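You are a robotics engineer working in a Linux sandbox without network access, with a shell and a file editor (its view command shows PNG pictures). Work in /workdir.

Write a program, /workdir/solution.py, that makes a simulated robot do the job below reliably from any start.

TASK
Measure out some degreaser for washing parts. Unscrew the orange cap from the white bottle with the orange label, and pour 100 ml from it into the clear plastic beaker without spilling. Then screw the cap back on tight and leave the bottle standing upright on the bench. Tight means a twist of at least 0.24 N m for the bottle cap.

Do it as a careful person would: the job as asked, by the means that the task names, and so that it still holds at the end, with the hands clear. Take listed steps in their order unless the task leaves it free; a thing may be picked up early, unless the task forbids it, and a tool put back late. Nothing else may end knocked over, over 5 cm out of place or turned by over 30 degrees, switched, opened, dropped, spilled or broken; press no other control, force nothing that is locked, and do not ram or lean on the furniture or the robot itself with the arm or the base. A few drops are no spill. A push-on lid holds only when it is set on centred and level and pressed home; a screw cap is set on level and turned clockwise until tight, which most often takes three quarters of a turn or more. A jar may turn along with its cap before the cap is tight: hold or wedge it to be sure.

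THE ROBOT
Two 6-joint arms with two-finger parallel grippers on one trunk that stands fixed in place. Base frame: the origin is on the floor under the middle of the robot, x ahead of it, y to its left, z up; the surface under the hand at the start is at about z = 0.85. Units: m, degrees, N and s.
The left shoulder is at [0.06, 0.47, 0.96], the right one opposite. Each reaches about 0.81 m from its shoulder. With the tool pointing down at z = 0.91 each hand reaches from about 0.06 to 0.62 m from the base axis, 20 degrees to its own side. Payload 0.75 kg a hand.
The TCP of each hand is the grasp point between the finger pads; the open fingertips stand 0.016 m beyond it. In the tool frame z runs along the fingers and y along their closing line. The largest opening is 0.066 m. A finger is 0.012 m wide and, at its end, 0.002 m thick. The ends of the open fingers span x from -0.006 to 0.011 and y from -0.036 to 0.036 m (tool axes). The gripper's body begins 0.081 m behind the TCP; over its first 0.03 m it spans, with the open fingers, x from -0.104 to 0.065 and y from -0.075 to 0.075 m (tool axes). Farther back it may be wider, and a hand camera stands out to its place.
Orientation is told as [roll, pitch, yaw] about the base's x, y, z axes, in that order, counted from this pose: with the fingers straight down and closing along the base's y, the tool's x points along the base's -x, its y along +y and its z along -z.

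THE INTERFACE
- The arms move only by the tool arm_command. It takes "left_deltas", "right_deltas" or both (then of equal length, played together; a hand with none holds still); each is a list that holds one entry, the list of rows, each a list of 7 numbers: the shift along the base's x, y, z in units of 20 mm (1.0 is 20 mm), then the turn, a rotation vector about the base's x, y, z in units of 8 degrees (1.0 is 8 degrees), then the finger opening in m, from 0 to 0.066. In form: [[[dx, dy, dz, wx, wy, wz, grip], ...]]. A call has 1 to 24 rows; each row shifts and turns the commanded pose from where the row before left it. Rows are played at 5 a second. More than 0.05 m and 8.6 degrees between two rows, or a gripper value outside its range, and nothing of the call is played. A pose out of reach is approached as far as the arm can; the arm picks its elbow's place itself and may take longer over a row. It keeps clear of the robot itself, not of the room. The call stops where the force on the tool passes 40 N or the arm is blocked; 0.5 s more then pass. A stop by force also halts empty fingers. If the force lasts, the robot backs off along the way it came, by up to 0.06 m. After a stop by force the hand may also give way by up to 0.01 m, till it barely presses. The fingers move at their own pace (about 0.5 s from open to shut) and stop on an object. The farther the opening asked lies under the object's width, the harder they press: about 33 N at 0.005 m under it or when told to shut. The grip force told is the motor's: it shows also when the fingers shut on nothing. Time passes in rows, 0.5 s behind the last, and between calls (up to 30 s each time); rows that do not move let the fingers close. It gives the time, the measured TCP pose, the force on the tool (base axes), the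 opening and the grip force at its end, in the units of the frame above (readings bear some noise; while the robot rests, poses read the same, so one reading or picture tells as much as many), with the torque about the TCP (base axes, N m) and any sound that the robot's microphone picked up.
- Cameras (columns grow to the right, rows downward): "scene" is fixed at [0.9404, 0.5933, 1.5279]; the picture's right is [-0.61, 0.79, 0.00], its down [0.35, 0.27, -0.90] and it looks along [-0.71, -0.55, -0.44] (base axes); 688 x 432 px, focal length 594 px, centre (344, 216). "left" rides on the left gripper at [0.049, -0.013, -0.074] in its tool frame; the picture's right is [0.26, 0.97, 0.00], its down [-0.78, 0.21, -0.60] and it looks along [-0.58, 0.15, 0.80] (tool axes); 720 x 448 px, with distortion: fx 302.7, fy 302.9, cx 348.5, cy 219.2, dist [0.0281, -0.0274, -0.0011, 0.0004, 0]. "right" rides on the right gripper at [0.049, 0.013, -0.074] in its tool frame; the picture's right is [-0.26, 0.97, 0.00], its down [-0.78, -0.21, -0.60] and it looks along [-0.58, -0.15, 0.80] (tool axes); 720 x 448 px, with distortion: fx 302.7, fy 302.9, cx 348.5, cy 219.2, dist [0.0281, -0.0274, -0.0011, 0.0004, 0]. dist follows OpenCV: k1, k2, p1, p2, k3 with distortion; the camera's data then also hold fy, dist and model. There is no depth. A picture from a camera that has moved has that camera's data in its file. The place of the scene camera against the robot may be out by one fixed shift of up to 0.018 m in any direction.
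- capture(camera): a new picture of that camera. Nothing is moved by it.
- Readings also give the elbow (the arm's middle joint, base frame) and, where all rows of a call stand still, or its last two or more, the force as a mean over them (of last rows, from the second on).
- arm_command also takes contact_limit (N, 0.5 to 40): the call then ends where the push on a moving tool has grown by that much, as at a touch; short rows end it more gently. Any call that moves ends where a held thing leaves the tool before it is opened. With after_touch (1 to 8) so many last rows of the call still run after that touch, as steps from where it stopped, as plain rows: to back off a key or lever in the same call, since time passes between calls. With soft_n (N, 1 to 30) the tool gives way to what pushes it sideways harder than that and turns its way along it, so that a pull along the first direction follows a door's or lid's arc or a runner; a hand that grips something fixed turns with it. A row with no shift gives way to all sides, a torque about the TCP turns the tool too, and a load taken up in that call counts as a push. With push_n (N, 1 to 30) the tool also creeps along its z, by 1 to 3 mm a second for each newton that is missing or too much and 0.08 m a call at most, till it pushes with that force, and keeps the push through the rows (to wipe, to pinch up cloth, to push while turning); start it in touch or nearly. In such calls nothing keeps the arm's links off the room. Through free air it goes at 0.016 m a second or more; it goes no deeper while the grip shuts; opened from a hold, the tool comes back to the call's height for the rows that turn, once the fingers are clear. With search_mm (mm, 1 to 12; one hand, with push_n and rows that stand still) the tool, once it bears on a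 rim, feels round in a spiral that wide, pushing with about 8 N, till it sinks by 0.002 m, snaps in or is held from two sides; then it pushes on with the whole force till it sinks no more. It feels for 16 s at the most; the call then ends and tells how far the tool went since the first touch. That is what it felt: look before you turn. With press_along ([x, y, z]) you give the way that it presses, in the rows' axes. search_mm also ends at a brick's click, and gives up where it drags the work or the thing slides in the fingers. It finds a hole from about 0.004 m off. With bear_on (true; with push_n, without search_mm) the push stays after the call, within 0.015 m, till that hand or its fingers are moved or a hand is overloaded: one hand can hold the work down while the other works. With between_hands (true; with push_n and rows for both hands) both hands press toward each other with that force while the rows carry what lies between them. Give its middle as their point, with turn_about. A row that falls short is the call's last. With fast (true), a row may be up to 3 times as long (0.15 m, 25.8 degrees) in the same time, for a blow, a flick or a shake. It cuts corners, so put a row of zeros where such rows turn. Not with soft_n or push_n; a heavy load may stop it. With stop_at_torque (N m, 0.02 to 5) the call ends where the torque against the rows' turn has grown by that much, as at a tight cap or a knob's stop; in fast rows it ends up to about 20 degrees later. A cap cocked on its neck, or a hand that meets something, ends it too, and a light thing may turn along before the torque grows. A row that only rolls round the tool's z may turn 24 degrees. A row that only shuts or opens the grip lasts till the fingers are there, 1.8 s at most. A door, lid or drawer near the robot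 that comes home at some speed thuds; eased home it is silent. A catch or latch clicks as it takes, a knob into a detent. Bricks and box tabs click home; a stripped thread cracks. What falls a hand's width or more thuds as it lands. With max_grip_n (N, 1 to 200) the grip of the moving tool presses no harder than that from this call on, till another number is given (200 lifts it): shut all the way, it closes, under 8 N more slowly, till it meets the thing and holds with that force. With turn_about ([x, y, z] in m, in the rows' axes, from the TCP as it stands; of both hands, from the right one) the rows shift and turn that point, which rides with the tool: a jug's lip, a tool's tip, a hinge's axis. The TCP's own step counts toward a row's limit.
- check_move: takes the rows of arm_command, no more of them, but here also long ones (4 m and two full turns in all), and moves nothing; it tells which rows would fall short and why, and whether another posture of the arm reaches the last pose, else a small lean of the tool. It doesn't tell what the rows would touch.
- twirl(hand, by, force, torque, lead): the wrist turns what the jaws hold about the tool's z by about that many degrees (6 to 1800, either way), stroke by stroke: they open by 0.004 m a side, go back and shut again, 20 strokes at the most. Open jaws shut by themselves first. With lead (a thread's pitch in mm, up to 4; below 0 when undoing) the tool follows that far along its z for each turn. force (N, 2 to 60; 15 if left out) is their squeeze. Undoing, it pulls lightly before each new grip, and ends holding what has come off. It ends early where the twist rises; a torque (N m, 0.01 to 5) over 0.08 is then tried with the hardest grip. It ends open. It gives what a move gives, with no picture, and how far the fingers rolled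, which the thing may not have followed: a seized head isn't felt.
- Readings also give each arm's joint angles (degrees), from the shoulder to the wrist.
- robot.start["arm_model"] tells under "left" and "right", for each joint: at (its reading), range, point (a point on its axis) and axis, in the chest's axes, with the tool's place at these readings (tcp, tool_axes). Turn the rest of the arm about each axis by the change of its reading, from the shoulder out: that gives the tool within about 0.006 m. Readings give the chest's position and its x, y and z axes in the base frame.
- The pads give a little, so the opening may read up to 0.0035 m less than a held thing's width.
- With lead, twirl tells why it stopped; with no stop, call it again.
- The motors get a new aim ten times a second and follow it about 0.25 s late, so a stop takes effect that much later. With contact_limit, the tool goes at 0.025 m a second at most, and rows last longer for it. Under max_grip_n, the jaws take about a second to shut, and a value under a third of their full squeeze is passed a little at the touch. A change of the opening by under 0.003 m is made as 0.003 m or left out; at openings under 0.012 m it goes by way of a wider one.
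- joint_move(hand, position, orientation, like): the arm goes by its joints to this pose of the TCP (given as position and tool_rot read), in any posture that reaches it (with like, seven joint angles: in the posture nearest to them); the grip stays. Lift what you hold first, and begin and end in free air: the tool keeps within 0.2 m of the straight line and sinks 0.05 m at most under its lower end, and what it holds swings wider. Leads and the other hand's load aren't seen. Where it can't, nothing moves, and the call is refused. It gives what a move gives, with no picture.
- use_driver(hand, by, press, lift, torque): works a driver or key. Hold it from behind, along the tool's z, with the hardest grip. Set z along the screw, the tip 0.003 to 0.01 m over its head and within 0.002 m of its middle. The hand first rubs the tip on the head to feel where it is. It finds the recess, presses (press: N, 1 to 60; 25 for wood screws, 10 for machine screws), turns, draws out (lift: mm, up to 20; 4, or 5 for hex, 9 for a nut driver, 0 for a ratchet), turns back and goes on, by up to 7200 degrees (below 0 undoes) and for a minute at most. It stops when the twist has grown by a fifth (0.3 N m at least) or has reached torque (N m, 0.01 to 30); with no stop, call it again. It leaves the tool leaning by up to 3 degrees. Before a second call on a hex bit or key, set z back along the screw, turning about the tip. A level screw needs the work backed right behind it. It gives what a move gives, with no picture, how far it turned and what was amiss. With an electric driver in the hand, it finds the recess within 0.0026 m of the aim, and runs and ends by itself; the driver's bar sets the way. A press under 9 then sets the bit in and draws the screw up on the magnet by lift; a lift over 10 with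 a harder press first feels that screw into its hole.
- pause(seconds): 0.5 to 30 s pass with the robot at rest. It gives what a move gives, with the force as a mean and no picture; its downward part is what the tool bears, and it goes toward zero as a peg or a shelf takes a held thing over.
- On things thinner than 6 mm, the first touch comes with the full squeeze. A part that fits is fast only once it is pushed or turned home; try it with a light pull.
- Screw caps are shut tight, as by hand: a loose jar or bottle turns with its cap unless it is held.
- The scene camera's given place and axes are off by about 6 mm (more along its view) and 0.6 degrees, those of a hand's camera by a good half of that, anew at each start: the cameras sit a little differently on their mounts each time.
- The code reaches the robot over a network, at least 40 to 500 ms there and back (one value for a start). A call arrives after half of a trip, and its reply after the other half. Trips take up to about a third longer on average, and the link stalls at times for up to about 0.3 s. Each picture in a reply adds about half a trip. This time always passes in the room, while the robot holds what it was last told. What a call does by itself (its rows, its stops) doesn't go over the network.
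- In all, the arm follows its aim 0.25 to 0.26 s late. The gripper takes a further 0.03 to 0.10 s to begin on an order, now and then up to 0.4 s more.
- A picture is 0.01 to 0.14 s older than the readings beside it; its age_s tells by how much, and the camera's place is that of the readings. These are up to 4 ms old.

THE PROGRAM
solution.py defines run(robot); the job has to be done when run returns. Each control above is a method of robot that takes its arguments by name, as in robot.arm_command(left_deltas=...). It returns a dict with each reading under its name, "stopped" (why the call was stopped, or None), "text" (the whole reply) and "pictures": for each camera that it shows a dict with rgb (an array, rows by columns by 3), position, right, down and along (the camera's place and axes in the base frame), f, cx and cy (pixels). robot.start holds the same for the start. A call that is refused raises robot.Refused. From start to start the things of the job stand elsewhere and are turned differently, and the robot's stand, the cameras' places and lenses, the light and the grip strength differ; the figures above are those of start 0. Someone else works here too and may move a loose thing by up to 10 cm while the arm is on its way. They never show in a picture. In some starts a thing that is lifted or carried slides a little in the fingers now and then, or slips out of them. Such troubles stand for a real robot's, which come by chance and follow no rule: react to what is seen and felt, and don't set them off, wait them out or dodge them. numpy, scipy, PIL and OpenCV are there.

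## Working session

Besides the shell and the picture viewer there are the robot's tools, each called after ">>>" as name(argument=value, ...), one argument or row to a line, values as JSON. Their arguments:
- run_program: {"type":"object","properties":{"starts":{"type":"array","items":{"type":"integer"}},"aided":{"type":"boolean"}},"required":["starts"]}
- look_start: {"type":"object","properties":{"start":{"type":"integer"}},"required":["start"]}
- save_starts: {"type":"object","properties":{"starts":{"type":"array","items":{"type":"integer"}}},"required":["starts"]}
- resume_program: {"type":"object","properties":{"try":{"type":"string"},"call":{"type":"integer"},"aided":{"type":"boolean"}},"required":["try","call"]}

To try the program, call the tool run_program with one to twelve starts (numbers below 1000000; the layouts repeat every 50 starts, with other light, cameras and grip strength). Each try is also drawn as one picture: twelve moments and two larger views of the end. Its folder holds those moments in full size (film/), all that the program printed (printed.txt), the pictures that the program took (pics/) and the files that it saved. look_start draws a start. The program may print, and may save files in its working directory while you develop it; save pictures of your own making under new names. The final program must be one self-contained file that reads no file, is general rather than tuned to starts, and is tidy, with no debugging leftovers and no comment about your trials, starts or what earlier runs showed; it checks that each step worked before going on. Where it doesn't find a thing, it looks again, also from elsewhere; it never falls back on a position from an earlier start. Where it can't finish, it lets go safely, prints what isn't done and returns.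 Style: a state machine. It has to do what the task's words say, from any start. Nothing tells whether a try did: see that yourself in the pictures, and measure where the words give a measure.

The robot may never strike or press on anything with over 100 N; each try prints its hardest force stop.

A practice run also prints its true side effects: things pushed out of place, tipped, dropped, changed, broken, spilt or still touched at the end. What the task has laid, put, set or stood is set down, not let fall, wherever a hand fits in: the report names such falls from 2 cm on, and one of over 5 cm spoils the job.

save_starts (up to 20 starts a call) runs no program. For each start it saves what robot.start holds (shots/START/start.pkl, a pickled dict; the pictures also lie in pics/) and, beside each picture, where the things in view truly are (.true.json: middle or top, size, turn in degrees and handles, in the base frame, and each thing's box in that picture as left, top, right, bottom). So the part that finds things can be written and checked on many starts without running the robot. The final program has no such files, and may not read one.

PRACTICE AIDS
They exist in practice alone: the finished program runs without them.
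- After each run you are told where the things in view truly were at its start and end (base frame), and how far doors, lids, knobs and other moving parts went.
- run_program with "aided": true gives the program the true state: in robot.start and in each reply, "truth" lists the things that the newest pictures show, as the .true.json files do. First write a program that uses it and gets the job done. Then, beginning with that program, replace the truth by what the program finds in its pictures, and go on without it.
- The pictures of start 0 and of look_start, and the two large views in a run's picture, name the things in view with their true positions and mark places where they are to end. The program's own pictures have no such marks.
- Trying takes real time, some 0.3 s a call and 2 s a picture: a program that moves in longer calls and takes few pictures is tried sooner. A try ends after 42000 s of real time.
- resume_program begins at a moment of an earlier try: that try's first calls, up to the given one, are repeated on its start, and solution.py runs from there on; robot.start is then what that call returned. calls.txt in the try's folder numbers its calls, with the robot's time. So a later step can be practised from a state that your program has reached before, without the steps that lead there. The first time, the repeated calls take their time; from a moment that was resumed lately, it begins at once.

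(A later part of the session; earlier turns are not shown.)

```bash
cd /workdir && cat src/c_find.py src/d_level.py src/f_plan.py
```

```text
# ---------------------------------------------------------------- finding the things

def body(view, pose, top):
    points, normal, cue = outline(view, pose, BODY, any_edge, 140, [top])
    keep = points[:, 2] < BODY[-1][0] - 0.002
    return points[keep], normal[keep], cue


def from_below(view, pose):
    return (view.eye - pose.at(BODY[-1][0])) @ pose.axis < 0


def closed_bottle(view, pose, play=0.0):
    top = RING[:1] + tuple((height + play, radius) for height, radius in CAP)
    return [outline(view, pose, top, orange_edge, 56, [BODY] if from_below(view, pose) else []),
            body(view, pose, top)]


def open_bottle(view, pose):
    if from_below(view, pose):
        return [outline(view, pose, RING, orange_edge, 48, [BODY]), body(view, pose, RING + NECK[1:])]
    return [outline(view, pose, RING, orange_edge, 48, [NECK]), body(view, pose, RING + NECK[1:]),
            hoop(view, pose, MOUTH, BORE, dark_inside, 32)]


def loose_cap(view, pose):
    return [outline(view, pose, CAP, orange_edge, 72)]


def beaker(view, pose):
    return [hoop(view, pose, RIM, RIM_RADIUS, white_line, 72), outline(view, pose, BEAKER, dim_inside, 128, [BEAKER_TOP])]


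def orange_spots(view):
    """Places of what could be the cap, judged by colour and size."""
    spots = []
    for level in (0.085, 0.13, 0.18):
        mask = cv2.morphologyEx((view.orange > level).astype(np.uint8), cv2.MORPH_OPEN, np.ones((3, 3)))
        for edge in cv2.findContours(mask, cv2.RETR_EXTERNAL, cv2.CHAIN_APPROX_NONE)[0]:
            if cv2.contourArea(edge) > 60:
                rays = view.rays(edge[:, 0].astype(float))
                middle = unit(rays.max(0) + rays.min(0))
                spot = view.eye + middle * 0.0195 / np.linalg.norm(np.cross(rays, middle), axis=1).max()
                if all(norm(spot - other) > 0.06 * norm(spot - view.eye) for other in spots):
                    spots.append(spot)
    return spots


def whiteness(view, pose):
    """The share of the bottle's shoulder, on the camera's side, that looks white."""
    points = pose.place(np.vstack([circle(0.140, 0.028, 24), circle(0.148, 0.024, 24)]))
    outward = points - pose.at(0.144)
    uv = view.project(points[outward @ (view.eye - pose.at(0.144)) > 0])
    colours = sample(view.smooth, uv[view.shows(uv)]) if view.shows(uv).sum() > 5 else np.zeros((1, 3))
    return float(np.mean((colours.min(1) > 0.62 * colours.max(1)) & (colours.max(1) > 60)))


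def find_bottle(view):
    """The pose of the capped bottle standing in view, or None."""
    best, found = 0.0, None
    for spot in orange_spots(view):
        distance, rise = norm(spot - view.eye), BENCH + CAP_MIDDLE - spot[2]
        if abs(rise) > 0.03 + 0.15 * distance:
            continue
        if not view.on_hand:
            spot = spot + (spot - view.eye) * rise / (spot - view.eye)[2]
        if not in_work_area(spot):
            continue
        prior, rise = Pose([spot[0], spot[1], BENCH]), view.doubt * (distance + 0.25)
        pose = fit(view, Pose(spot - CAP_MIDDLE * UP), lambda p: closed_bottle(view, p)[:1], CAP_MIDDLE,
                   (7, 4, 2), 0.3, rise, prior=prior)
        if support(view, pose, closed_bottle(view, pose)[:1]) < 0.3:
            continue
        if view.on_hand:
            pose = best_of(view, closed_bottle(view, pose)[1:], leaned(pose, CAP_MIDDLE, 12, 1.5))[0]
        pose = fit(view, pose, lambda p: closed_bottle(view, p), CAP_MIDDLE,
                   (6, 4, 3, 2) if view.on_hand else (4, 3, 2), 0.3, rise, 8 if view.on_hand else 0.5, prior)
        contours = closed_bottle(view, pose)
        cap, white = (support(view, pose, [c]) for c in contours)
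        merit = cap + white + whiteness(view, pose)
        if len(contours[0][0]) >= 28 and cap > 0.65 and white > 0.4 and merit > max(best, 2.15):
            best, found = merit, pose
    return found


def in_work_area(point):
    return 0.18 < point[0] < 0.72 and -0.45 < point[1] < 0.40


def find_beaker(view, near=None):
    """The pose of the beaker, by its white rim; None if it isn't in view."""
    ridges = np.clip((blur(view.pale, 0.8) - blur(view.pale, 2.5)) / 0.15, -0.5, 1) * (1 - view.hidden)
    ridges = blur(ridges, 0.8)
    spans = ((0.2, 0.7), (-0.42, 0.25)) if near is None else [(c - 0.13, c + 0.13) for c in near[:2]]
    heights = np.arange(-0.03, 0.031, 0.01) if view.on_hand else [0.0]
    grid = np.stack(np.meshgrid(*(np.arange(a, b, 0.003) for a, b in spans), BENCH + np.array(heights)), -1).reshape(-1, 3)
    grid = grid[view.shows(view.project(grid + RIM * UP), 0)]
    if not len(grid):
        return None
    score = 0
    for point in circle(RIM, RIM_RADIUS, 28):
        score = score + sample(ridges, view.project(grid + point))
    best, found = 0.0, None
    for _ in range(5):
        pose = prior = Pose(grid[score.argmax()])
        score[np.linalg.norm(grid - pose.p, axis=1) < 0.02] = -np.inf
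        rise = view.doubt * norm(pose.p - view.eye)
        pose = fit(view, pose, lambda p: beaker(view, p)[:1], RIM, (5, 3, 2), 0.05, rise, 4 if view.on_hand else 0.5, prior)
        rim = beaker(view, pose)[:1]
        inner, outer = ([hoop(view, pose, RIM, RIM_RADIUS * k, white_line, 72)] for k in (0.8, 1.2))
        merit = support(view, pose, rim) - 0.5 * (support(view, pose, inner) + support(view, pose, outer))
        if len(rim[0][0]) >= 30 and merit > best:
            best, found = merit, pose
    return found if best > (0.6 if view.on_hand else 0.4) else None


def refind(view, guess, contours_of, pivot, slide=0.012, lean=6.0):
    """The pose of a thing that is known to lie about at 'guess', and the support of each contour."""
    pose = best_of(view, contours_of(view, guess), slid(view, guess, pivot, slide))[0]
    pose = fit(view, pose, lambda p: contours_of(view, p), pivot, (6, 4), slide, slide, lean, guess)
    pose = best_of(view, contours_of(view, pose), leaned(pose, pivot, lean, 1.0))[0]
    pose = fit(view, pose, lambda p: contours_of(view, p), pivot, (4, 3, 2, 2), slide, slide, lean, guess)
    return pose, [support(view, pose, [contour]) for contour in contours_of(view, pose)]


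def track_bottle(view, guess):
    """The capped bottle, looked for first where it is thought to be and then all over the picture."""
    if view.shows(view.project(guess.at(CAP_MIDDLE))):
        pose, (cap, white) = refind(view, guess, closed_bottle, CAP_MIDDLE, 0.015)
        if cap > 0.8 and white > 0.6:
            return pose
    return find_bottle(view)


def track_cap(view, guess):
    """The bottle as its cap would close it: a loose cap stands higher on the neck, and the pose is raised with it."""
    fits = []
    for play in (0.0, 0.002, 0.004):
        pose, (cap, white) = refind(view, guess, partial(closed_bottle, play=play), CAP_MIDDLE, 0.015)
        fits.append((cap * (white > 0.6), play, pose.shifted(play * pose.axis)))
        if fits[-1][0] > 0.93:
            break
    sure, _, pose = max(fits)
    return pose if sure > 0.75 else find_bottle(view) or (pose if sure > 0.55 else None)


def track_open_bottle(view, guess):
    for slide in (0.012, 0.04):
        pose, (ring, white, *_) = refind(view, guess, open_bottle, MOUTH, slide)
        if ring > 0.5 and white > 0.5:
            return pose
    return None


def track_beaker(view, guess):
    """The beaker, looked for first where it is thought to be and then round about."""
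    for search in (lambda: guess, lambda: find_beaker(view, guess.p), lambda: find_beaker(view)):
        start = search()
        if start:
            pose, (rim, wall) = refind(view, start, beaker, RIM, 0.008)
            if rim > 0.6 and wall > 0.4:
                return pose
    return None


def grounded(view, pose, pivot, height):
    """The pose, slid along the line of sight till its foot is at some height."""
    sight = pose.at(pivot) - view.eye
    return pose.shifted(sight * (height - pose.p[2]) / sight[2])


def edge_gap(view, foot):
    """How far a bottle stands from the bench's front edge, where the warm cork ends; None if that isn't in view."""
    gaps, sides = np.arange(0.0, 0.40, 0.002), np.arange(-0.3, 0.3, 0.004)[:, None]
    warmth = np.log((view.smooth[..., 0] + 30) / (view.smooth[..., 2] + 30))
    best, found = 0.15, None
    for skew in np.arange(-0.12, 0.121, 0.02):
        flat = np.stack(np.broadcast_arrays(skew * sides - gaps, sides, 0.0), -1)
        uv = view.project(Pose(foot.p, swing(UP, foot.axis)).place(flat))
        values, shown = sample(warmth, uv), view.shows(uv)
        counted = shown[:, :-6] & shown[:, 6:]
        step = ((values[:, :-6] - values[:, 6:]) * counted).sum(0) / np.maximum(counted.sum(0), 60)
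        step = gaussian_filter1d(step, 1.5)
        if step.max() > best:
            best, found = step.max(), float(gaps[step.argmax() + 3])
    behind, _, above = (view.eye - foot.p) * [-1, 1, 1]
    return found and found - BENCH_FACE * max(behind - found, 0) / above


def finger_edges(view, tool):
    """The edges of the open fingers' ends, as the hand's own camera sees them."""
    contours = []
    for side in (1, -1):
        outer, inner = np.array([[0.0055, side * 0.0352, 0.0224], [-0.0055, side * 0.0352, 0.0224]])
        lines = (outer + np.outer(np.linspace(0.002, 0.030, 24), [0.221, side * 0.374, -1]),
                 outer + np.outer(np.linspace(0.15, 0.85, 8), inner - outer),
                 inner + np.outer(np.linspace(0.003, 0.035, 24), [-0.196, 0, -1]))
        middle = view.project(tool.place([0, side * 0.042, -0.01]))
        for points in lines:
            uv = view.project(tool.place(points))
            contours.append((points, normals(uv, np.gradient(uv, axis=0), middle)))
    return [(*map(np.vstack, zip(*contours)), dark_inside)]


def camera_error(view, tool):
    """How far a hand's camera sits from its given place (tool axes), and how well the picture bears that out."""
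    steps = np.arange(-0.010, 0.0101, 0.001)
    trials = [tool.shifted(tool.R @ [x, y, z]) for x in steps for y in steps for z in (-0.005, 0, 0.005)]
    seen = best_of(view, finger_edges(view, tool), trials)[0]
    seen = fit(view, seen, lambda p: finger_edges(view, p), 0, (8, 5, 3, 2), 0.005, 0.005, prior=tool)
    return -tool.inverse.place(seen.p), support(view, seen, finger_edges(view, seen))


# ---------------------------------------------------------------- reading the level

LEVELS = np.arange(-0.004, 0.042, 0.00025)
POOL_RADIUS, POOL_FLOOR, ML_PER_METRE = 0.040, 0.0012, 5100.0


def wall_tint(view, pose):
    """How blue the picture is along the beaker's far wall, a row for each of LEVELS; nan where it is hidden."""
    around = np.radians(bearing(pose.inverse.place(view.eye)) + np.arange(130, 231))
    points = np.stack(np.broadcast_arrays(POOL_RADIUS * np.cos(around), POOL_RADIUS * np.sin(around), LEVELS[:, None]), -1)
    uv = view.project(pose.place(points))
    colours = np.log(sample(view.smooth, uv) + 15)
    return np.where(view.shows(uv), colours[..., 2] - colours[..., 0], np.nan)


def volume_of(tint):
    """The liquid is bluer than the bench behind it: its level lies where the tint falls. A shallow pool reads as nothing."""
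    tint = tint[:, np.isfinite(tint).all(0)]
    if tint.shape[1] < 30:
        raise Setback("the level is not in view")
    profile = np.median(tint, 1)
    fall = -gaussian_filter1d(profile, 4, order=1, mode="nearest") * (LEVELS > POOL_FLOOR + 0.003)
    if fall.max() < 0.0055 or np.median(profile[:fall.argmax()]) - np.median(profile[fall.argmax():]) < 0.025:
        return 0.0
    weight = np.maximum(fall - 0.6 * fall.max(), 0) * (abs(LEVELS - LEVELS[fall.argmax()]) < 0.003)
    return float(np.average(LEVELS, weights=weight) - POOL_FLOOR) * ML_PER_METRE


# ---------------------------------------------------------------- planning

GRIP_HEIGHT = 0.090
LEAST_GAP, SAFE_GAP, FREE_FRONT = 0.048, 0.09, 0.18  # from the bench's front edge
LEFT_REACH, LIFTING_REACH, LIFTING_ELBOW = 0.455, 0.70, 74
STREAM_THROW = 0.012
# (tilt, height of the mouth over the rim): as low as bottle and hand allow, since a long stream scatters.
SPOUT = ((0, 0.216), (20, 0.21), (40, 0.175), (58, 0.122), (66, 0.082), (70, 0.062), (75, 0.05), (82, 0.039), (90, 0.032), (100, 0.028))
GAZE_RAY = (-0.18, 0.32, 1.0)
CAMERA = np.array([0.0486, -0.0129, -0.0741])
PARK = Pose([0.42, 0.43, 1.16], pointing(0, 80, -90))


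def block(xs, ys, zs):
    return np.stack(np.meshgrid(*(np.linspace(a, b, math.ceil((b - a) / 0.02) + 1) for a, b in (xs, ys, zs))), -1).reshape(-1, 3)


HAND_SHAPE = np.vstack([finger(1, OPEN), finger(-1, OPEN), finger(1, OPEN) * [1, 0.8, 0.75], finger(-1, OPEN) * [1, 0.8, 0.75],
                        block((-0.036, 0.036), (-0.075, 0.075), (-0.111, -0.07)),
                        block((-0.104, 0.065), (-0.035, 0.035), (-0.111, -0.07)),
                        block((-0.04, 0.04), (-0.045, 0.045), (-0.25, -0.111))])


def gap_to(beaker_at, points):
    """The least distance from some points to the beaker."""
    beside = np.linalg.norm(points[:, :2] - beaker_at[:2], axis=1) - RIM_RADIUS
    return float(np.hypot(np.maximum(beside, 0), np.maximum(points[:, 2] - BENCH - RIM, 0)).min())


def side_grip(place, azimuth, height=GRIP_HEIGHT, back=0.0):
    """The right tool's pose at a bottle that stands at 'place'. Far back it dips, as its camera looks upward."""
    return Pose([place[0], place[1], BENCH + height] - back * heading(azimuth), pointing(azimuth, 15 * (back > 0.1)))


def berth(place, beaker_at):
    """(cost, azimuth) of the best way for the right hand to hold a bottle at 'place'; None if there is none."""
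    straight = bearing(place - SHOULDER["right"])
    options = []
    for azimuth in straight + np.arange(-60, 41, 4):
        poses = [side_grip(place, azimuth, *at) for at in ((GRIP_HEIGHT, 0), (0.175, 0), (0.175, 0.08))]
        gap = gap_to(beaker_at, poses[0].place(HAND_SHAPE))
        ease = min(room("right", pose) for pose in poses)
        if gap > 0.005 and ease > 4 and poses[2].at(-HAND)[0] > 0.10:
            options.append((abs(azimuth - straight + 8) / 40 + 80 * max(0.04 - gap, 0) + max(14 - ease, 0) / 8, azimuth))
    return min(options, default=None)


def strain(tool):
    """How hard it is for the right arm to lift the bottle at some pose; over 1 it may stall."""
    angles = joints_for("right", tool)
    elbow = 0 if angles is None else angles[3]
    return max((norm((tool.p - SHOULDER["right"])[:2]) - LIFTING_REACH) / 0.027, (LIFTING_ELBOW - elbow) / 10, 0)


def stand_for(bottle_at, beaker_at, edge, to_left):
    """(place, azimuth) where both hands can work on the bottle, clear of the beaker and of the bench's edge.

    Places are as the right arm reads them; 'to_left' takes them to the left arm's.
    """
    grid = [(x, y) for x in edge + np.arange(LEAST_GAP + 0.006, FREE_FRONT, 0.01) for y in np.arange(0.04, 0.27, 0.01)]
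    options = []
    for x, y in [bottle_at[:2]] + grid:
        place = np.array([x, y, BENCH])
        stretch = norm((place + to_left - SHOULDER["left"])[:2]) - LEFT_REACH
        way = berth(place, beaker_at) if -0.07 < stretch < 0.035 and x > edge + LEAST_GAP else None
        if way and norm((place - beaker_at)[:2]) > 0.12:
            distance = norm((place - bottle_at)[:2])
            risks = np.maximum([stretch / 0.016, 1.3 * strain(side_grip(place, way[1])), (edge + SAFE_GAP - x) / 0.024], 0)
            options.append((way[0] + 5 * distance + (distance > 0) + risks @ risks, len(options), place, way[1]))
    if not options:
        raise Setback("no place is free where both hands reach the bottle")
    return min(options)[2:]


def before_cap(bottle, axes):
    """The left tool's pose from which its camera sees the cap between the open fingers."""
    return Pose(bottle.at(CAP_TOP) + axes @ [0.02, 0, -0.08], axes)


def cap_grip(start, goal):
    """The best axes of the left tool for carrying the bottle by its cap from one place to another."""
    straight = bearing(start - SHOULDER["left"])

    def merit(axes):
        poses = [Pose(place + (CAP_TOP + rise) * UP, axes) for place in (start, (start + goal) / 2, goal) for rise in (0, 0.06)]
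        poses.append(before_cap(Pose(start), axes))
        return min(min(room("left", pose) for pose in poses), 18) - angle(axes[:, 2], -UP) / 20

    return max((pointing(straight + off, pitch) for off in (0, 15, 30) for pitch in range(25, 86, 5)), key=merit)


def grip_at(height):
    """The bottle in the right tool's frame, when held at some height over its foot."""
    return Pose([height, 0, 0], turn([0, -90, 0]))


def holding(bottle, azimuth, held):
    """The right tool's pose that puts the held bottle at some pose."""
    axes = pointing(azimuth, 0)
    axes = swing(axes @ held.axis, bottle.axis) @ axes
    return Pose(bottle.p - axes @ held.p, axes)


def gazing(eye, point, ray, up):
    """The left tool's pose with its camera at 'eye', 'point' along 'ray' and upward toward 'up' (tool axes)."""
    def frame(ahead, above):
        side = unit(np.cross(ahead, above))
        return np.c_[unit(ahead), side, np.cross(unit(ahead), side)]

    axes = frame(np.subtract(point, eye), UP) @ frame(ray, up).T
    return Pose(eye - axes @ CAMERA, axes)


def spout(rim, azimuth, tilt):
    """Where the bottle's mouth belongs at some tilt."""
    return rim + np.interp(tilt, *np.transpose(SPOUT)) * UP - STREAM_THROW * heading(azimuth + 90)


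def tipped(mouth, azimuth, tilt, held):
    """The right tool's pose with the bottle tilted to the left and its mouth at some place."""
    axes = pointing(azimuth, 0, -tilt)
    return Pose(mouth - axes @ held.at(MOUTH), axes)


def pour_way(rim, held, edge):
    """The best azimuth of the right hand for pouring. The bottle's foot swings low, so it keeps to the bench's free front."""
    straight = bearing(rim - SHOULDER["right"])

    def merit(azimuth):
        poses = [tipped(spout(rim, azimuth, tilt), azimuth, tilt, held) for tilt in (0, 50, 75, 100)]
        behind = max(0.14 - min(pose.at(-HAND)[0] for pose in poses), 0)
        beyond = max((poses[-1] @ held).p[0] - max(rim[0] - 0.03, edge + FREE_FRONT), 0)
        return min(min(room("right", pose) for pose in poses), 20) - abs(azimuth - straight + 25) / 6 - 200 * behind - 600 * beyond

    return max(straight + np.arange(-70, 11, 2), key=merit)


def lookout(point, nearest, elevation):
    """The left tool's pose for watching the beaker past the cap in its fingers."""
    straight, options = bearing(SHOULDER["left"] - point), []
    for distance in np.arange(nearest, 0.52, 0.01):
        for azimuth in straight + np.arange(-30, 31, 10):
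            sight = math.cos(math.radians(elevation)) * heading(azimuth) + math.sin(math.radians(elevation)) * UP
            pose = gazing(point + distance * sight, point, GAZE_RAY, (0, 1, 0))
            ease = min(room("left", pose), room("left", pose.shifted(0.04 * UP)), 20)
            options.append((150 * distance + abs(azimuth - straight) / 10 - ease + 200 * max(0.26 - pose.p[0], 0), len(options), pose))
    return min(options)[2]
```

```bash
cd /workdir && cat src/b_view.py src/e_arms.py
```

```text
# ---------------------------------------------------------------- pictures

def blur(image, sigma):
    return cv2.GaussianBlur(image, (0, 0), sigma)


def sample(image, uv):
    """Values of an image at pixel places of any shape; places outside take the edge's."""
    flat = np.nan_to_num(uv.reshape(-1, 2)).astype(np.float32)
    rows = -(-len(flat) // 1024)
    grid = np.resize(flat, (rows, 1024, 2))
    values = cv2.remap(image, grid, None, cv2.INTER_LINEAR, borderMode=cv2.BORDER_REPLICATE)
    return values.reshape(-1, *image.shape[2:])[:len(flat)].reshape(uv.shape[:-1] + image.shape[2:])


class View:
    """A picture with its camera. Pixels where 'hidden' is set tell nothing."""

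    def __init__(self, picture, tool=None, width=0.0):
        self.rgb = picture["rgb"][..., :3].astype(np.float32)
        self.eye = np.array(picture["position"], float)
        self.axes = np.array([picture[k] for k in ("right", "down", "along")], float)
        self.focal = np.array([picture["f"], picture.get("fy", picture["f"])], float)
        self.centre = np.array([picture["cx"], picture["cy"]], float) - 0.5
        self.dist = np.array(picture.get("dist", np.zeros(5)), float)
        self.hidden = np.zeros(self.rgb.shape[:2], np.float32)
        self.tool, self.on_hand = tool, tool is not None
        self.doubt = 0.06 if self.on_hand else 0.01
        if self.on_hand:
            for side in (1, -1):
                self.hide(tool.place(finger(side, width)), 7)

    def pinhole(self, points):
        c = (np.asarray(points) - self.eye) @ self.axes.T
        return c[..., :2] / np.maximum(c[..., 2:], 1e-3)

    def project(self, points):
        xy = self.pinhole(points)
        x, y = np.moveaxis(xy / np.maximum(np.linalg.norm(xy, axis=-1, keepdims=True) / 4, 1), -1, 0)
        k1, k2, p1, p2, k3 = self.dist
        r = np.minimum(x * x + y * y, 2.2)
        gain = 1 + r * (k1 + r * (k2 + r * k3))
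        bent = np.stack([x * gain + 2 * p1 * x * y + p2 * (r + 2 * x * x),
                         y * gain + p1 * (r + 2 * y * y) + 2 * p2 * x * y], -1)
        return bent * self.focal + self.centre

    def rays(self, uv):
        flat = (np.reshape(uv, (-1, 1, 2)) - self.centre) / self.focal
        xy = cv2.undistortPoints(flat, np.eye(3), self.dist)[:, 0]
        rays = np.c_[xy, np.ones(len(xy))] @ self.axes
        return rays / np.linalg.norm(rays, axis=1, keepdims=True)

    def shows(self, uv, margin=2):
        rows, columns = self.hidden.shape
        inside = ((uv >= margin) & (uv <= np.array([columns, rows]) - 1 - margin)).all(-1)
        return inside & (sample(self.hidden, uv) < 0.5)

    def hide(self, points, margin=3):
        """Marks the convex outline of these points as hidden."""
        hull = cv2.convexHull(np.round(self.project(points)).astype(np.int32))
        cv2.fillConvexPoly(self.hidden, hull, 1.0)
        cv2.polylines(self.hidden, [hull], True, 1.0, 2 * margin)

    @cached_property
    def smooth(self):
        return blur(self.rgb, 0.7)

    @cached_property
    def redness(self):
        """High on the cap, ring and label; nil or less on the bench, on white and on black."""
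        red, green, blue = np.moveaxis(self.smooth, 2, 0)
        return red - green - 0.9 * np.maximum(green - blue, 0)

    @cached_property
    def orange(self):
        return self.redness / (self.smooth[..., 0] + 50)

    @cached_property
    def bright(self):
        return self.smooth.max(2)

    @cached_property
    def pale(self):
        """The log of the weakest colour: high on white things, low on the bench."""
        return np.log(self.smooth.min(2) + 20)

    @cached_property
    def tones(self):
        return np.dstack([np.log(self.smooth + 30), 2.5 * self.orange])


# ---------------------------------------------------------------- fitting outlines
# A contour is (points in the thing's frame, their outward normals in the picture, cue).
# A cue tells how much the picture looks like that contour along the normals.

def across(image, uv, normal, steps, width=1):
    tangent = normal[:, ::-1] * [1, -1]
    line = uv[:, None] + steps[None, :, None] * normal[:, None]
    return np.mean([sample(image, line + k * tangent[:, None]) for k in range(-width, width + 1)], 0)


def orange_edge(view, uv, normal, steps):
    light = sample(view.smooth, uv - 2 * normal)[:, :1] + 50
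    return (across(view.redness, uv, normal, steps - 1.2) - across(view.redness, uv, normal, steps + 1.2)) / (0.1 * light)


def any_edge(view, uv, normal, steps):
    step = across(view.tones, uv, normal, steps - 1.2, 3) - across(view.tones, uv, normal, steps + 1.2, 3)
    return np.linalg.norm(step, axis=-1) / 0.25


def dark_inside(view, uv, normal, steps):
    return (across(view.bright, uv, normal, steps + 1, 2) - across(view.bright, uv, normal, steps - 1, 2)) / 40


def dim_inside(view, uv, normal, steps):
    red = view.tones[..., 0].copy()
    return (across(red, uv, normal, steps + 1.2, 4) - across(red, uv, normal, steps - 1.2, 4)) / 0.13


def white_line(view, uv, normal, steps):
    sides = np.maximum(across(view.pale, uv, normal, steps - 3, 2), across(view.pale, uv, normal, steps + 3, 2))
    return (across(view.pale, uv, normal, steps, 2) - sides) / 0.3


@cache
def surface(profile):
    heights, radii = np.array(profile).T
    levels = np.union1d(heights, np.arange(heights[0], heights[-1], 0.012))
    return np.vstack([circle(level, np.interp(level, heights, radii), 72) for level in levels])


def silhouette(view, pose, profile):
    """The corners of a convex part's outline, in order, in the thing's frame."""
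    local = surface(profile)
    xy = view.pinhole(pose.place(local))
    near = np.linalg.norm(xy, axis=1) < 2
    if near.sum() < 3:
        return local[:3]
    return local[near][cv2.convexHull((xy[near] * 1000).astype(np.float32), returnPoints=False)[:, 0]]


def outline(view, pose, profile, cue, count=64, behind=()):
    """The outline of a convex part, less what falls within the parts that 'behind' lists."""
    corners = silhouette(view, pose, profile)
    corners = np.vstack([corners, corners[0]])
    run = np.r_[0, np.cumsum(np.linalg.norm(np.diff(view.project(pose.place(corners)), axis=0), axis=1))] + 1e-9
    places = np.linspace(0, run[-1], count, endpoint=False)

    def along(where):
        return np.column_stack([np.interp(where % run[-1], run, corners[:, k]) for k in range(3)])

    points = along(places)
    tangent = view.project(pose.place(along(places + 1.5))) - view.project(pose.place(along(places - 1.5)))
    return trimmed(view, pose, (points, normals(view.project(pose.place(points)), tangent), cue), behind)


def hoop(view, pose, height, radius, cue, count=64, behind=()):
    """A circle round the thing's axis."""
    points = circle(height, radius, count)
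    uv = view.project(pose.place(points))
    return trimmed(view, pose, (points, normals(uv, np.roll(uv, 1, 0) - np.roll(uv, -1, 0)), cue), behind)


def normals(uv, tangent, inside=None):
    normal = tangent[:, ::-1] * [1, -1] / np.maximum(np.linalg.norm(tangent, axis=1, keepdims=True), 1e-9)
    return normal * np.sign(((uv - (uv.mean(0) if inside is None else inside)) * normal).sum())


def trimmed(view, pose, contour, profiles):
    points, normal, cue = contour
    uv = view.project(pose.place(points))
    keep = view.shows(uv)
    for profile in profiles:
        hull = view.project(pose.place(silhouette(view, pose, profile))).astype(np.float32)
        keep &= np.array([cv2.pointPolygonTest(hull, (float(u), float(v)), True) < -1.5 for u, v in uv])
    return points[keep], normal[keep], cue


def trace(view, pose, contours, reach):
    """For each contour point: where its cue peaks within reach pixels, and how surely."""
    steps = np.arange(-reach, reach + 0.01, 0.5)
    rows = []
    for points, normal, cue in contours:
        if len(points):
            uv = view.project(pose.place(points))
            response = cue(view, uv, normal, steps)
            best = np.clip((response * (1 - 0.3 * (steps / reach) ** 2)).argmax(1), 1, len(steps) - 2)
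            before, peak, after = (response[np.arange(len(uv)), best + k] for k in (-1, 0, 1))
            offset = steps[best] + 0.5 * np.clip((after - before) / np.maximum(4 * peak - 2 * before - 2 * after, 1e-6), -1, 1)
            rows.append(np.c_[points, normal, uv + offset[:, None] * normal, offset, np.clip(peak, 0, 1)])
    rows = np.vstack(rows) if rows else np.zeros((0, 9))
    return rows[:, :3], rows[:, 3:5], rows[:, 5:7], rows[:, 7], rows[:, 8]


def support(view, pose, contours):
    """The share of the contours that the picture bears out."""
    *_, offset, sure = trace(view, pose, contours, 3)
    return float(np.mean((abs(offset) < 1.5) * sure)) if len(sure) >= 12 else 0.0


def fit(view, pose, contours_of, pivot, reaches, slack=0.05, rise=0.05, lean=0.0, prior=None):
    """Moves a thing's pose till its contours lie on the picture's.

    slack, rise and lean tell how far the point at height 'pivot' may be off the prior's
    sideways and upward, and its axis off the prior's direction.
    """
    prior = pose if prior is None else prior
    for reach in reaches:
        points, normal, target, _, sure = trace(view, pose, contours_of(pose), reach)
        if len(points) < 8:
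            break
        scale = max(0.6, reach / 4)

        def moved(x, start=pose):
            tilt = start.R @ [x[3], x[4], 0] if lean else np.zeros(3)
            return start.turned(turn(tilt), start.at(pivot)).shifted(x[:3] / 1000)

        def misfit(x):
            trial = moved(x)
            miss = ((view.project(trial.place(points)) - target) * normal).sum(1) / scale
            drift = (trial.at(pivot) - prior.at(pivot)) / [slack, slack, rise]
            tilt = np.degrees(trial.axis - prior.axis) / lean if lean else x[3:]
            return np.r_[0.6 * sure * np.sign(miss) * np.sqrt(np.log1p(miss ** 2)), drift, tilt]

        pose = moved(least_squares(misfit, np.zeros(5), diff_step=None, max_nfev=12).x)
    return pose


def best_of(view, contours, trials, count=1):
    """The trial poses at which the picture bears the contours out best, give or take two pixels."""
    places, axes = np.array([t.p for t in trials]), np.array([t.R for t in trials])
    score = np.zeros(len(trials))
    for points, normal, cue in contours:
        if len(points):
            uv = view.project(np.einsum("nij,mj->nmi", axes, points) + places[:, None]).reshape(-1, 2)
            response = cue(view, uv, np.tile(normal, (len(trials), 1)), np.array([-1.5, 0, 1.5])).max(1)
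            score += (np.clip(response, 0, 1) * view.shows(uv)).reshape(len(trials), -1).mean(1)
    return [trials[k] for k in np.argsort(-score)[:count]]


def leaned(pose, pivot, most, step):
    """The pose, leaned every way about the point at height 'pivot'."""
    steps = np.arange(-most, most + 0.01, step)
    return [pose.turned(turn(pose.R @ [a, b, 0]), pose.at(pivot))
            for a in steps for b in steps if math.hypot(a, b) <= most + step / 2]


def slid(view, pose, pivot, most):
    """The pose, shifted every way across the line of sight, in steps of a few pixels."""
    sight = pose.at(pivot) - view.eye
    side = unit(np.cross(sight, view.axes[1]))
    down = unit(np.cross(sight, side))
    steps = np.arange(-most, most + 1e-6, max(2.5 * norm(sight) / view.focal[0], most / 20))
    return [pose.shifted(a * side + b * down) for a in steps for b in steps]


# ---------------------------------------------------------------- arms

SHOULDER = {"left": np.array([0.06, 0.47, 0.96]), "right": np.array([0.06, -0.47, 0.96])}
UPPER_ARM, FOREARM, HAND, ELBOW_SET = 0.3059, 0.300, 0.200, 11.31
JOINT_LIMITS = np.array([(-175, 175), (-104, 70), (-90, 90), (22, 178), (-175, 175), (-105, 126), (-175, 175)])
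WRIST_BEND = {"left": 1, "right": -1}
DOWN = np.diag([-1.0, 1.0, -1.0])
OPEN = 0.066


def pointing(azimuth, pitch, roll=0.0):
    """Tool axes with the fingers toward 'azimuth', 'pitch' below level, rolled about their own line."""
    return turn(azimuth * UP) @ turn([0, pitch - 90, 0]) @ DOWN @ turn(roll * UP)


def told(axes):
    """Tool axes as the robot tells them: roll, pitch and yaw."""
    m = axes @ DOWN
    yaw = bearing(m[:, 0])
    m = turn(-yaw * UP) @ m
    return [bearing([m[1, 1], -m[1, 2]]), bearing([m[0, 0], -m[2, 0]]), yaw]


def joints_for(side, pose):
    """The joint angles at a tool pose, in the posture that this arm works in; None if out of reach."""
    wrist = pose.at(-HAND) - SHOULDER[side]
    cosine = (wrist @ wrist - UPPER_ARM ** 2 - FOREARM ** 2) / (2 * UPPER_ARM * FOREARM)
    if abs(cosine) > 1:
        return None
    elbow = math.acos(cosine)
    upper = angle(wrist, UP) - math.degrees(math.atan2(FOREARM * math.sin(elbow), UPPER_ARM + FOREARM * cosine))
    forearm = turn(bearing(wrist) * UP) @ turn([0, upper + math.degrees(elbow), 0])
    hand = forearm.T @ pose.R
    twist, bend, roll = bearing(hand[:, 2]), angle(hand[:, 2], UP), bearing(hand[2] * [-1, 1, 0])
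    if WRIST_BEND[side] < 0:
        twist, bend, roll = twist + 180, -bend, roll + 180
    mirror = -WRIST_BEND[side]
    angles = [mirror * bearing(wrist), upper - ELBOW_SET, 0, math.degrees(elbow) + ELBOW_SET, mirror * twist, bend, mirror * roll]
    return (np.array(angles) + 180) % 360 - 180


def room(side, pose):
    """Degrees left at a tool pose to the nearest joint limit, or to a straight wrist, where the arm sticks."""
    angles = joints_for(side, pose)
    if angles is None:
        return -90.0
    return min((angles - JOINT_LIMITS[:, 0]).min(), (JOINT_LIMITS[:, 1] - angles).min(),
               abs(angles[5]) - 6, 110 - abs(angles[4]))


def between(a, b, count):
    """Poses along the straight way from a to b."""
    spin = turn_of(b.R @ a.R.T)
    return [Pose(a.p + t * (b.p - a.p), turn(t * spin) @ a.R) for t in np.linspace(0, 1, count)]


class Arm:
    """One arm. Its soft joints leave the tool off its aim, so goals are reached by the readings."""

    def __init__(self, rig, side):
        self.rig, self.side = rig, side
        self.aim = self.pose
        self.opening = OPEN if self.read("grip_force") < 5 else 0.0
        self.camera_error, self.camera_known = np.zeros(3), 0.5

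    def read(self, name):
        return self.rig.readings[f"{self.side}_{name}"]

    @property
    def pose(self):
        return Pose(self.read("position"), Rotation.from_euler("xyz", self.read("tool_rot"), degrees=True).as_matrix() @ DOWN)

    @property
    def width(self):
        return self.read("gripper_width")

    @property
    def wrist(self):
        return self.read("joint angles")[6]

    @property
    def twist(self):
        """The torque against a clockwise roll."""
        return -float(np.dot(self.read("ft_torque"), self.pose.axis))

    def holds(self, widths):
        return self.opening == 0 and widths[0] < self.width < widths[1]

    def look(self, settle=0.5):
        """A picture of this hand's camera, whose true place is taken from where it sees the open fingers."""
        if settle:
            self.rig.call("pause", seconds=settle)
        picture, tool = self.rig.picture(self.side), self.pose
        if self.camera_known < 0.85 and self.opening == OPEN and self.width > OPEN - 0.0005:
            error, known = camera_error(View(picture), tool)
            if known > self.camera_known:
                self.camera_error, self.camera_known = error, known
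        return View({**picture, "position": picture["position"] + tool.R @ self.camera_error}, tool, self.width)

    def follow(self, steps, **options):
        """Shifts and turns the aim by a (shift, spin) for each row. False if the arm was stopped or fell short."""
        rows = [[float(x) for x in (*np.divide(shift, 0.02), *np.divide(spin, 8), self.opening)] for shift, spin in steps]
        for done in range(0, len(rows), 24):
            reply = self.rig.call("arm_command", **{f"{self.side}_deltas": [rows[done:done + 24]]}, **options)
            if reply["stopped"] or "out of reach" in reply["text"]:
                self.aim = self.pose
                return False
        for shift, spin in steps:
            self.aim = self.aim.turned(turn(spin)).shifted(shift)
        return True

    def play(self, shift, spin, count, **options):
        return self.follow([(np.divide(shift, count), np.divide(spin, count))] * count, **options)

    def nudge(self, shift, spin=(0.0, 0.0, 0.0), pace=0.01, **options):
        """Moves the aim by 'pace' a row at most."""
        count = math.ceil(max(norm(shift) / pace, norm(spin) / min(8.0, 400 * pace), 1))
        return self.play(shift, spin, count, **options)

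    def go(self, goal, pace=0.02, within=0.004, tries=4):
        """Goes straight to a pose in free air, till the readings lie within so much of it. The aim leads only so far."""
        for _ in range(tries):
            shift, spin = goal.p - self.pose.p, turn_of(goal.R @ self.pose.R.T)
            if norm(shift) < within and norm(spin) < 400 * within:
                break
            aim = np.clip(self.aim.p + shift, goal.p - [0.03, 0.03, 0.015], goal.p + [0.03, 0.03, 0.08])
            if not self.nudge(aim - self.aim.p, spin, pace):
                raise Setback(f"the {self.side} arm was stopped on its way")

    def rise(self, height):
        """Goes straight up. The aim has to lead by some centimetres before the shoulder's friction gives."""
        goal = self.pose.p[2] + height
        while self.pose.p[2] < goal - 0.003:
            lead = self.aim.p[2] - self.pose.p[2]
            if lead > 0.075 or not self.nudge(np.clip(goal - self.pose.p[2], 0.006, 0.02) * UP, pace=0.005):
                self.nudge(min(self.pose.p[2] + 0.04 - self.aim.p[2], 0) * UP)
                raise Setback(f"the {self.side} hand does not rise")

    def land(self):
        """Lowers what the hand holds, without turning it, till the hand no longer follows its aim."""
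        heights, axes = [self.pose.p[2]], self.pose.R
        while len(heights) < 30:
            self.nudge(-0.006 * UP, 0.6 * turn_of(axes @ self.pose.R.T), 0.003)
            heights.append(self.pose.p[2])
            lead = 0.012 if heights[0] - heights[-1] > 0.005 else -0.016
            if len(heights) > 2 and heights[-3] - heights[-1] < 0.003 and self.aim.p[2] < heights[-1] + lead:
                return
        raise Setback(f"the {self.side} hand does not feel the bench")

    def flex(self, shift):
        """The step that moves the tool sideways by the wrist alone, whose light joints follow finer than the arm's."""
        lever = HAND * self.aim.axis
        spin = np.degrees(np.cross(lever, shift)) / HAND ** 2
        return np.cross(np.radians(spin), lever), spin

    def steer(self, shift):
        """Moves the tool a little sideways, till the readings have gone that far or something holds it."""
        goal, asked = self.pose.p + shift, np.zeros(3)
        for _ in range(6):
            step = self.flex(goal - self.pose.p)
            if norm(step[0]) < 0.0005 or norm(asked) > norm(shift) + 0.002:
                break
            self.follow([step])
            asked += step[0]

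    def rub(self, shift, advance, count=18):
        """Moves sideways and along the tool's z, rolling to and fro so that what it holds slides rather than sticks."""
        step, spin = self.flex(shift / count)
        self.follow([(step + self.aim.axis * advance / count, spin + self.aim.axis * (8 if row % 6 < 3 else -8)) for row in range(count)])

    def roll(self, degrees, advance=0.0, rate=20.0, **options):
        """Turns the wrist alone about the tool's z and moves along it."""
        return self.play(advance * self.aim.axis, degrees * self.aim.axis, math.ceil(abs(degrees) / rate) or 1, **options)

    def swing_to(self, goal):
        """Goes by the joints, which also gets the wrist into its working posture. Where that is refused, it goes straight."""
        angles = joints_for(self.side, goal)
        if angles is None:
            raise Setback(f"the {self.side} arm does not reach that far")
        try:
            self.rig.call("joint_move", hand=self.side, position=goal.p.tolist(), orientation=told(goal.R), like=angles.tolist())
            self.aim = goal
        except Setback:
            self.roll(WRIST_BEND[self.side] * (self.wrist - angles[6]))
            self.go(goal, 0.02, 0.015)

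    def grip(self, opening):
        self.opening = opening
        self.play(np.zeros(3), np.zeros(3), 3)


class Rig:
    """The robot with its latest readings."""

    def __init__(self, robot):
        self.robot, self.readings = robot, dict(robot.start)
        self.left, self.right = Arm(self, "left"), Arm(self, "right")

    def call(self, name, **arguments):
        try:
            reply = getattr(self.robot, name)(**arguments)
        except self.robot.Refused as refusal:
            raise Setback(f"{name} was refused: {refusal}") from None
        self.readings.update(reply)
        return reply

    @property
    def time(self):
        return self.readings["time_s"]

    def picture(self, camera):
        return self.call("capture", camera=camera)["pictures"][camera]

    def scene(self):
        return View(self.picture("scene"))
```

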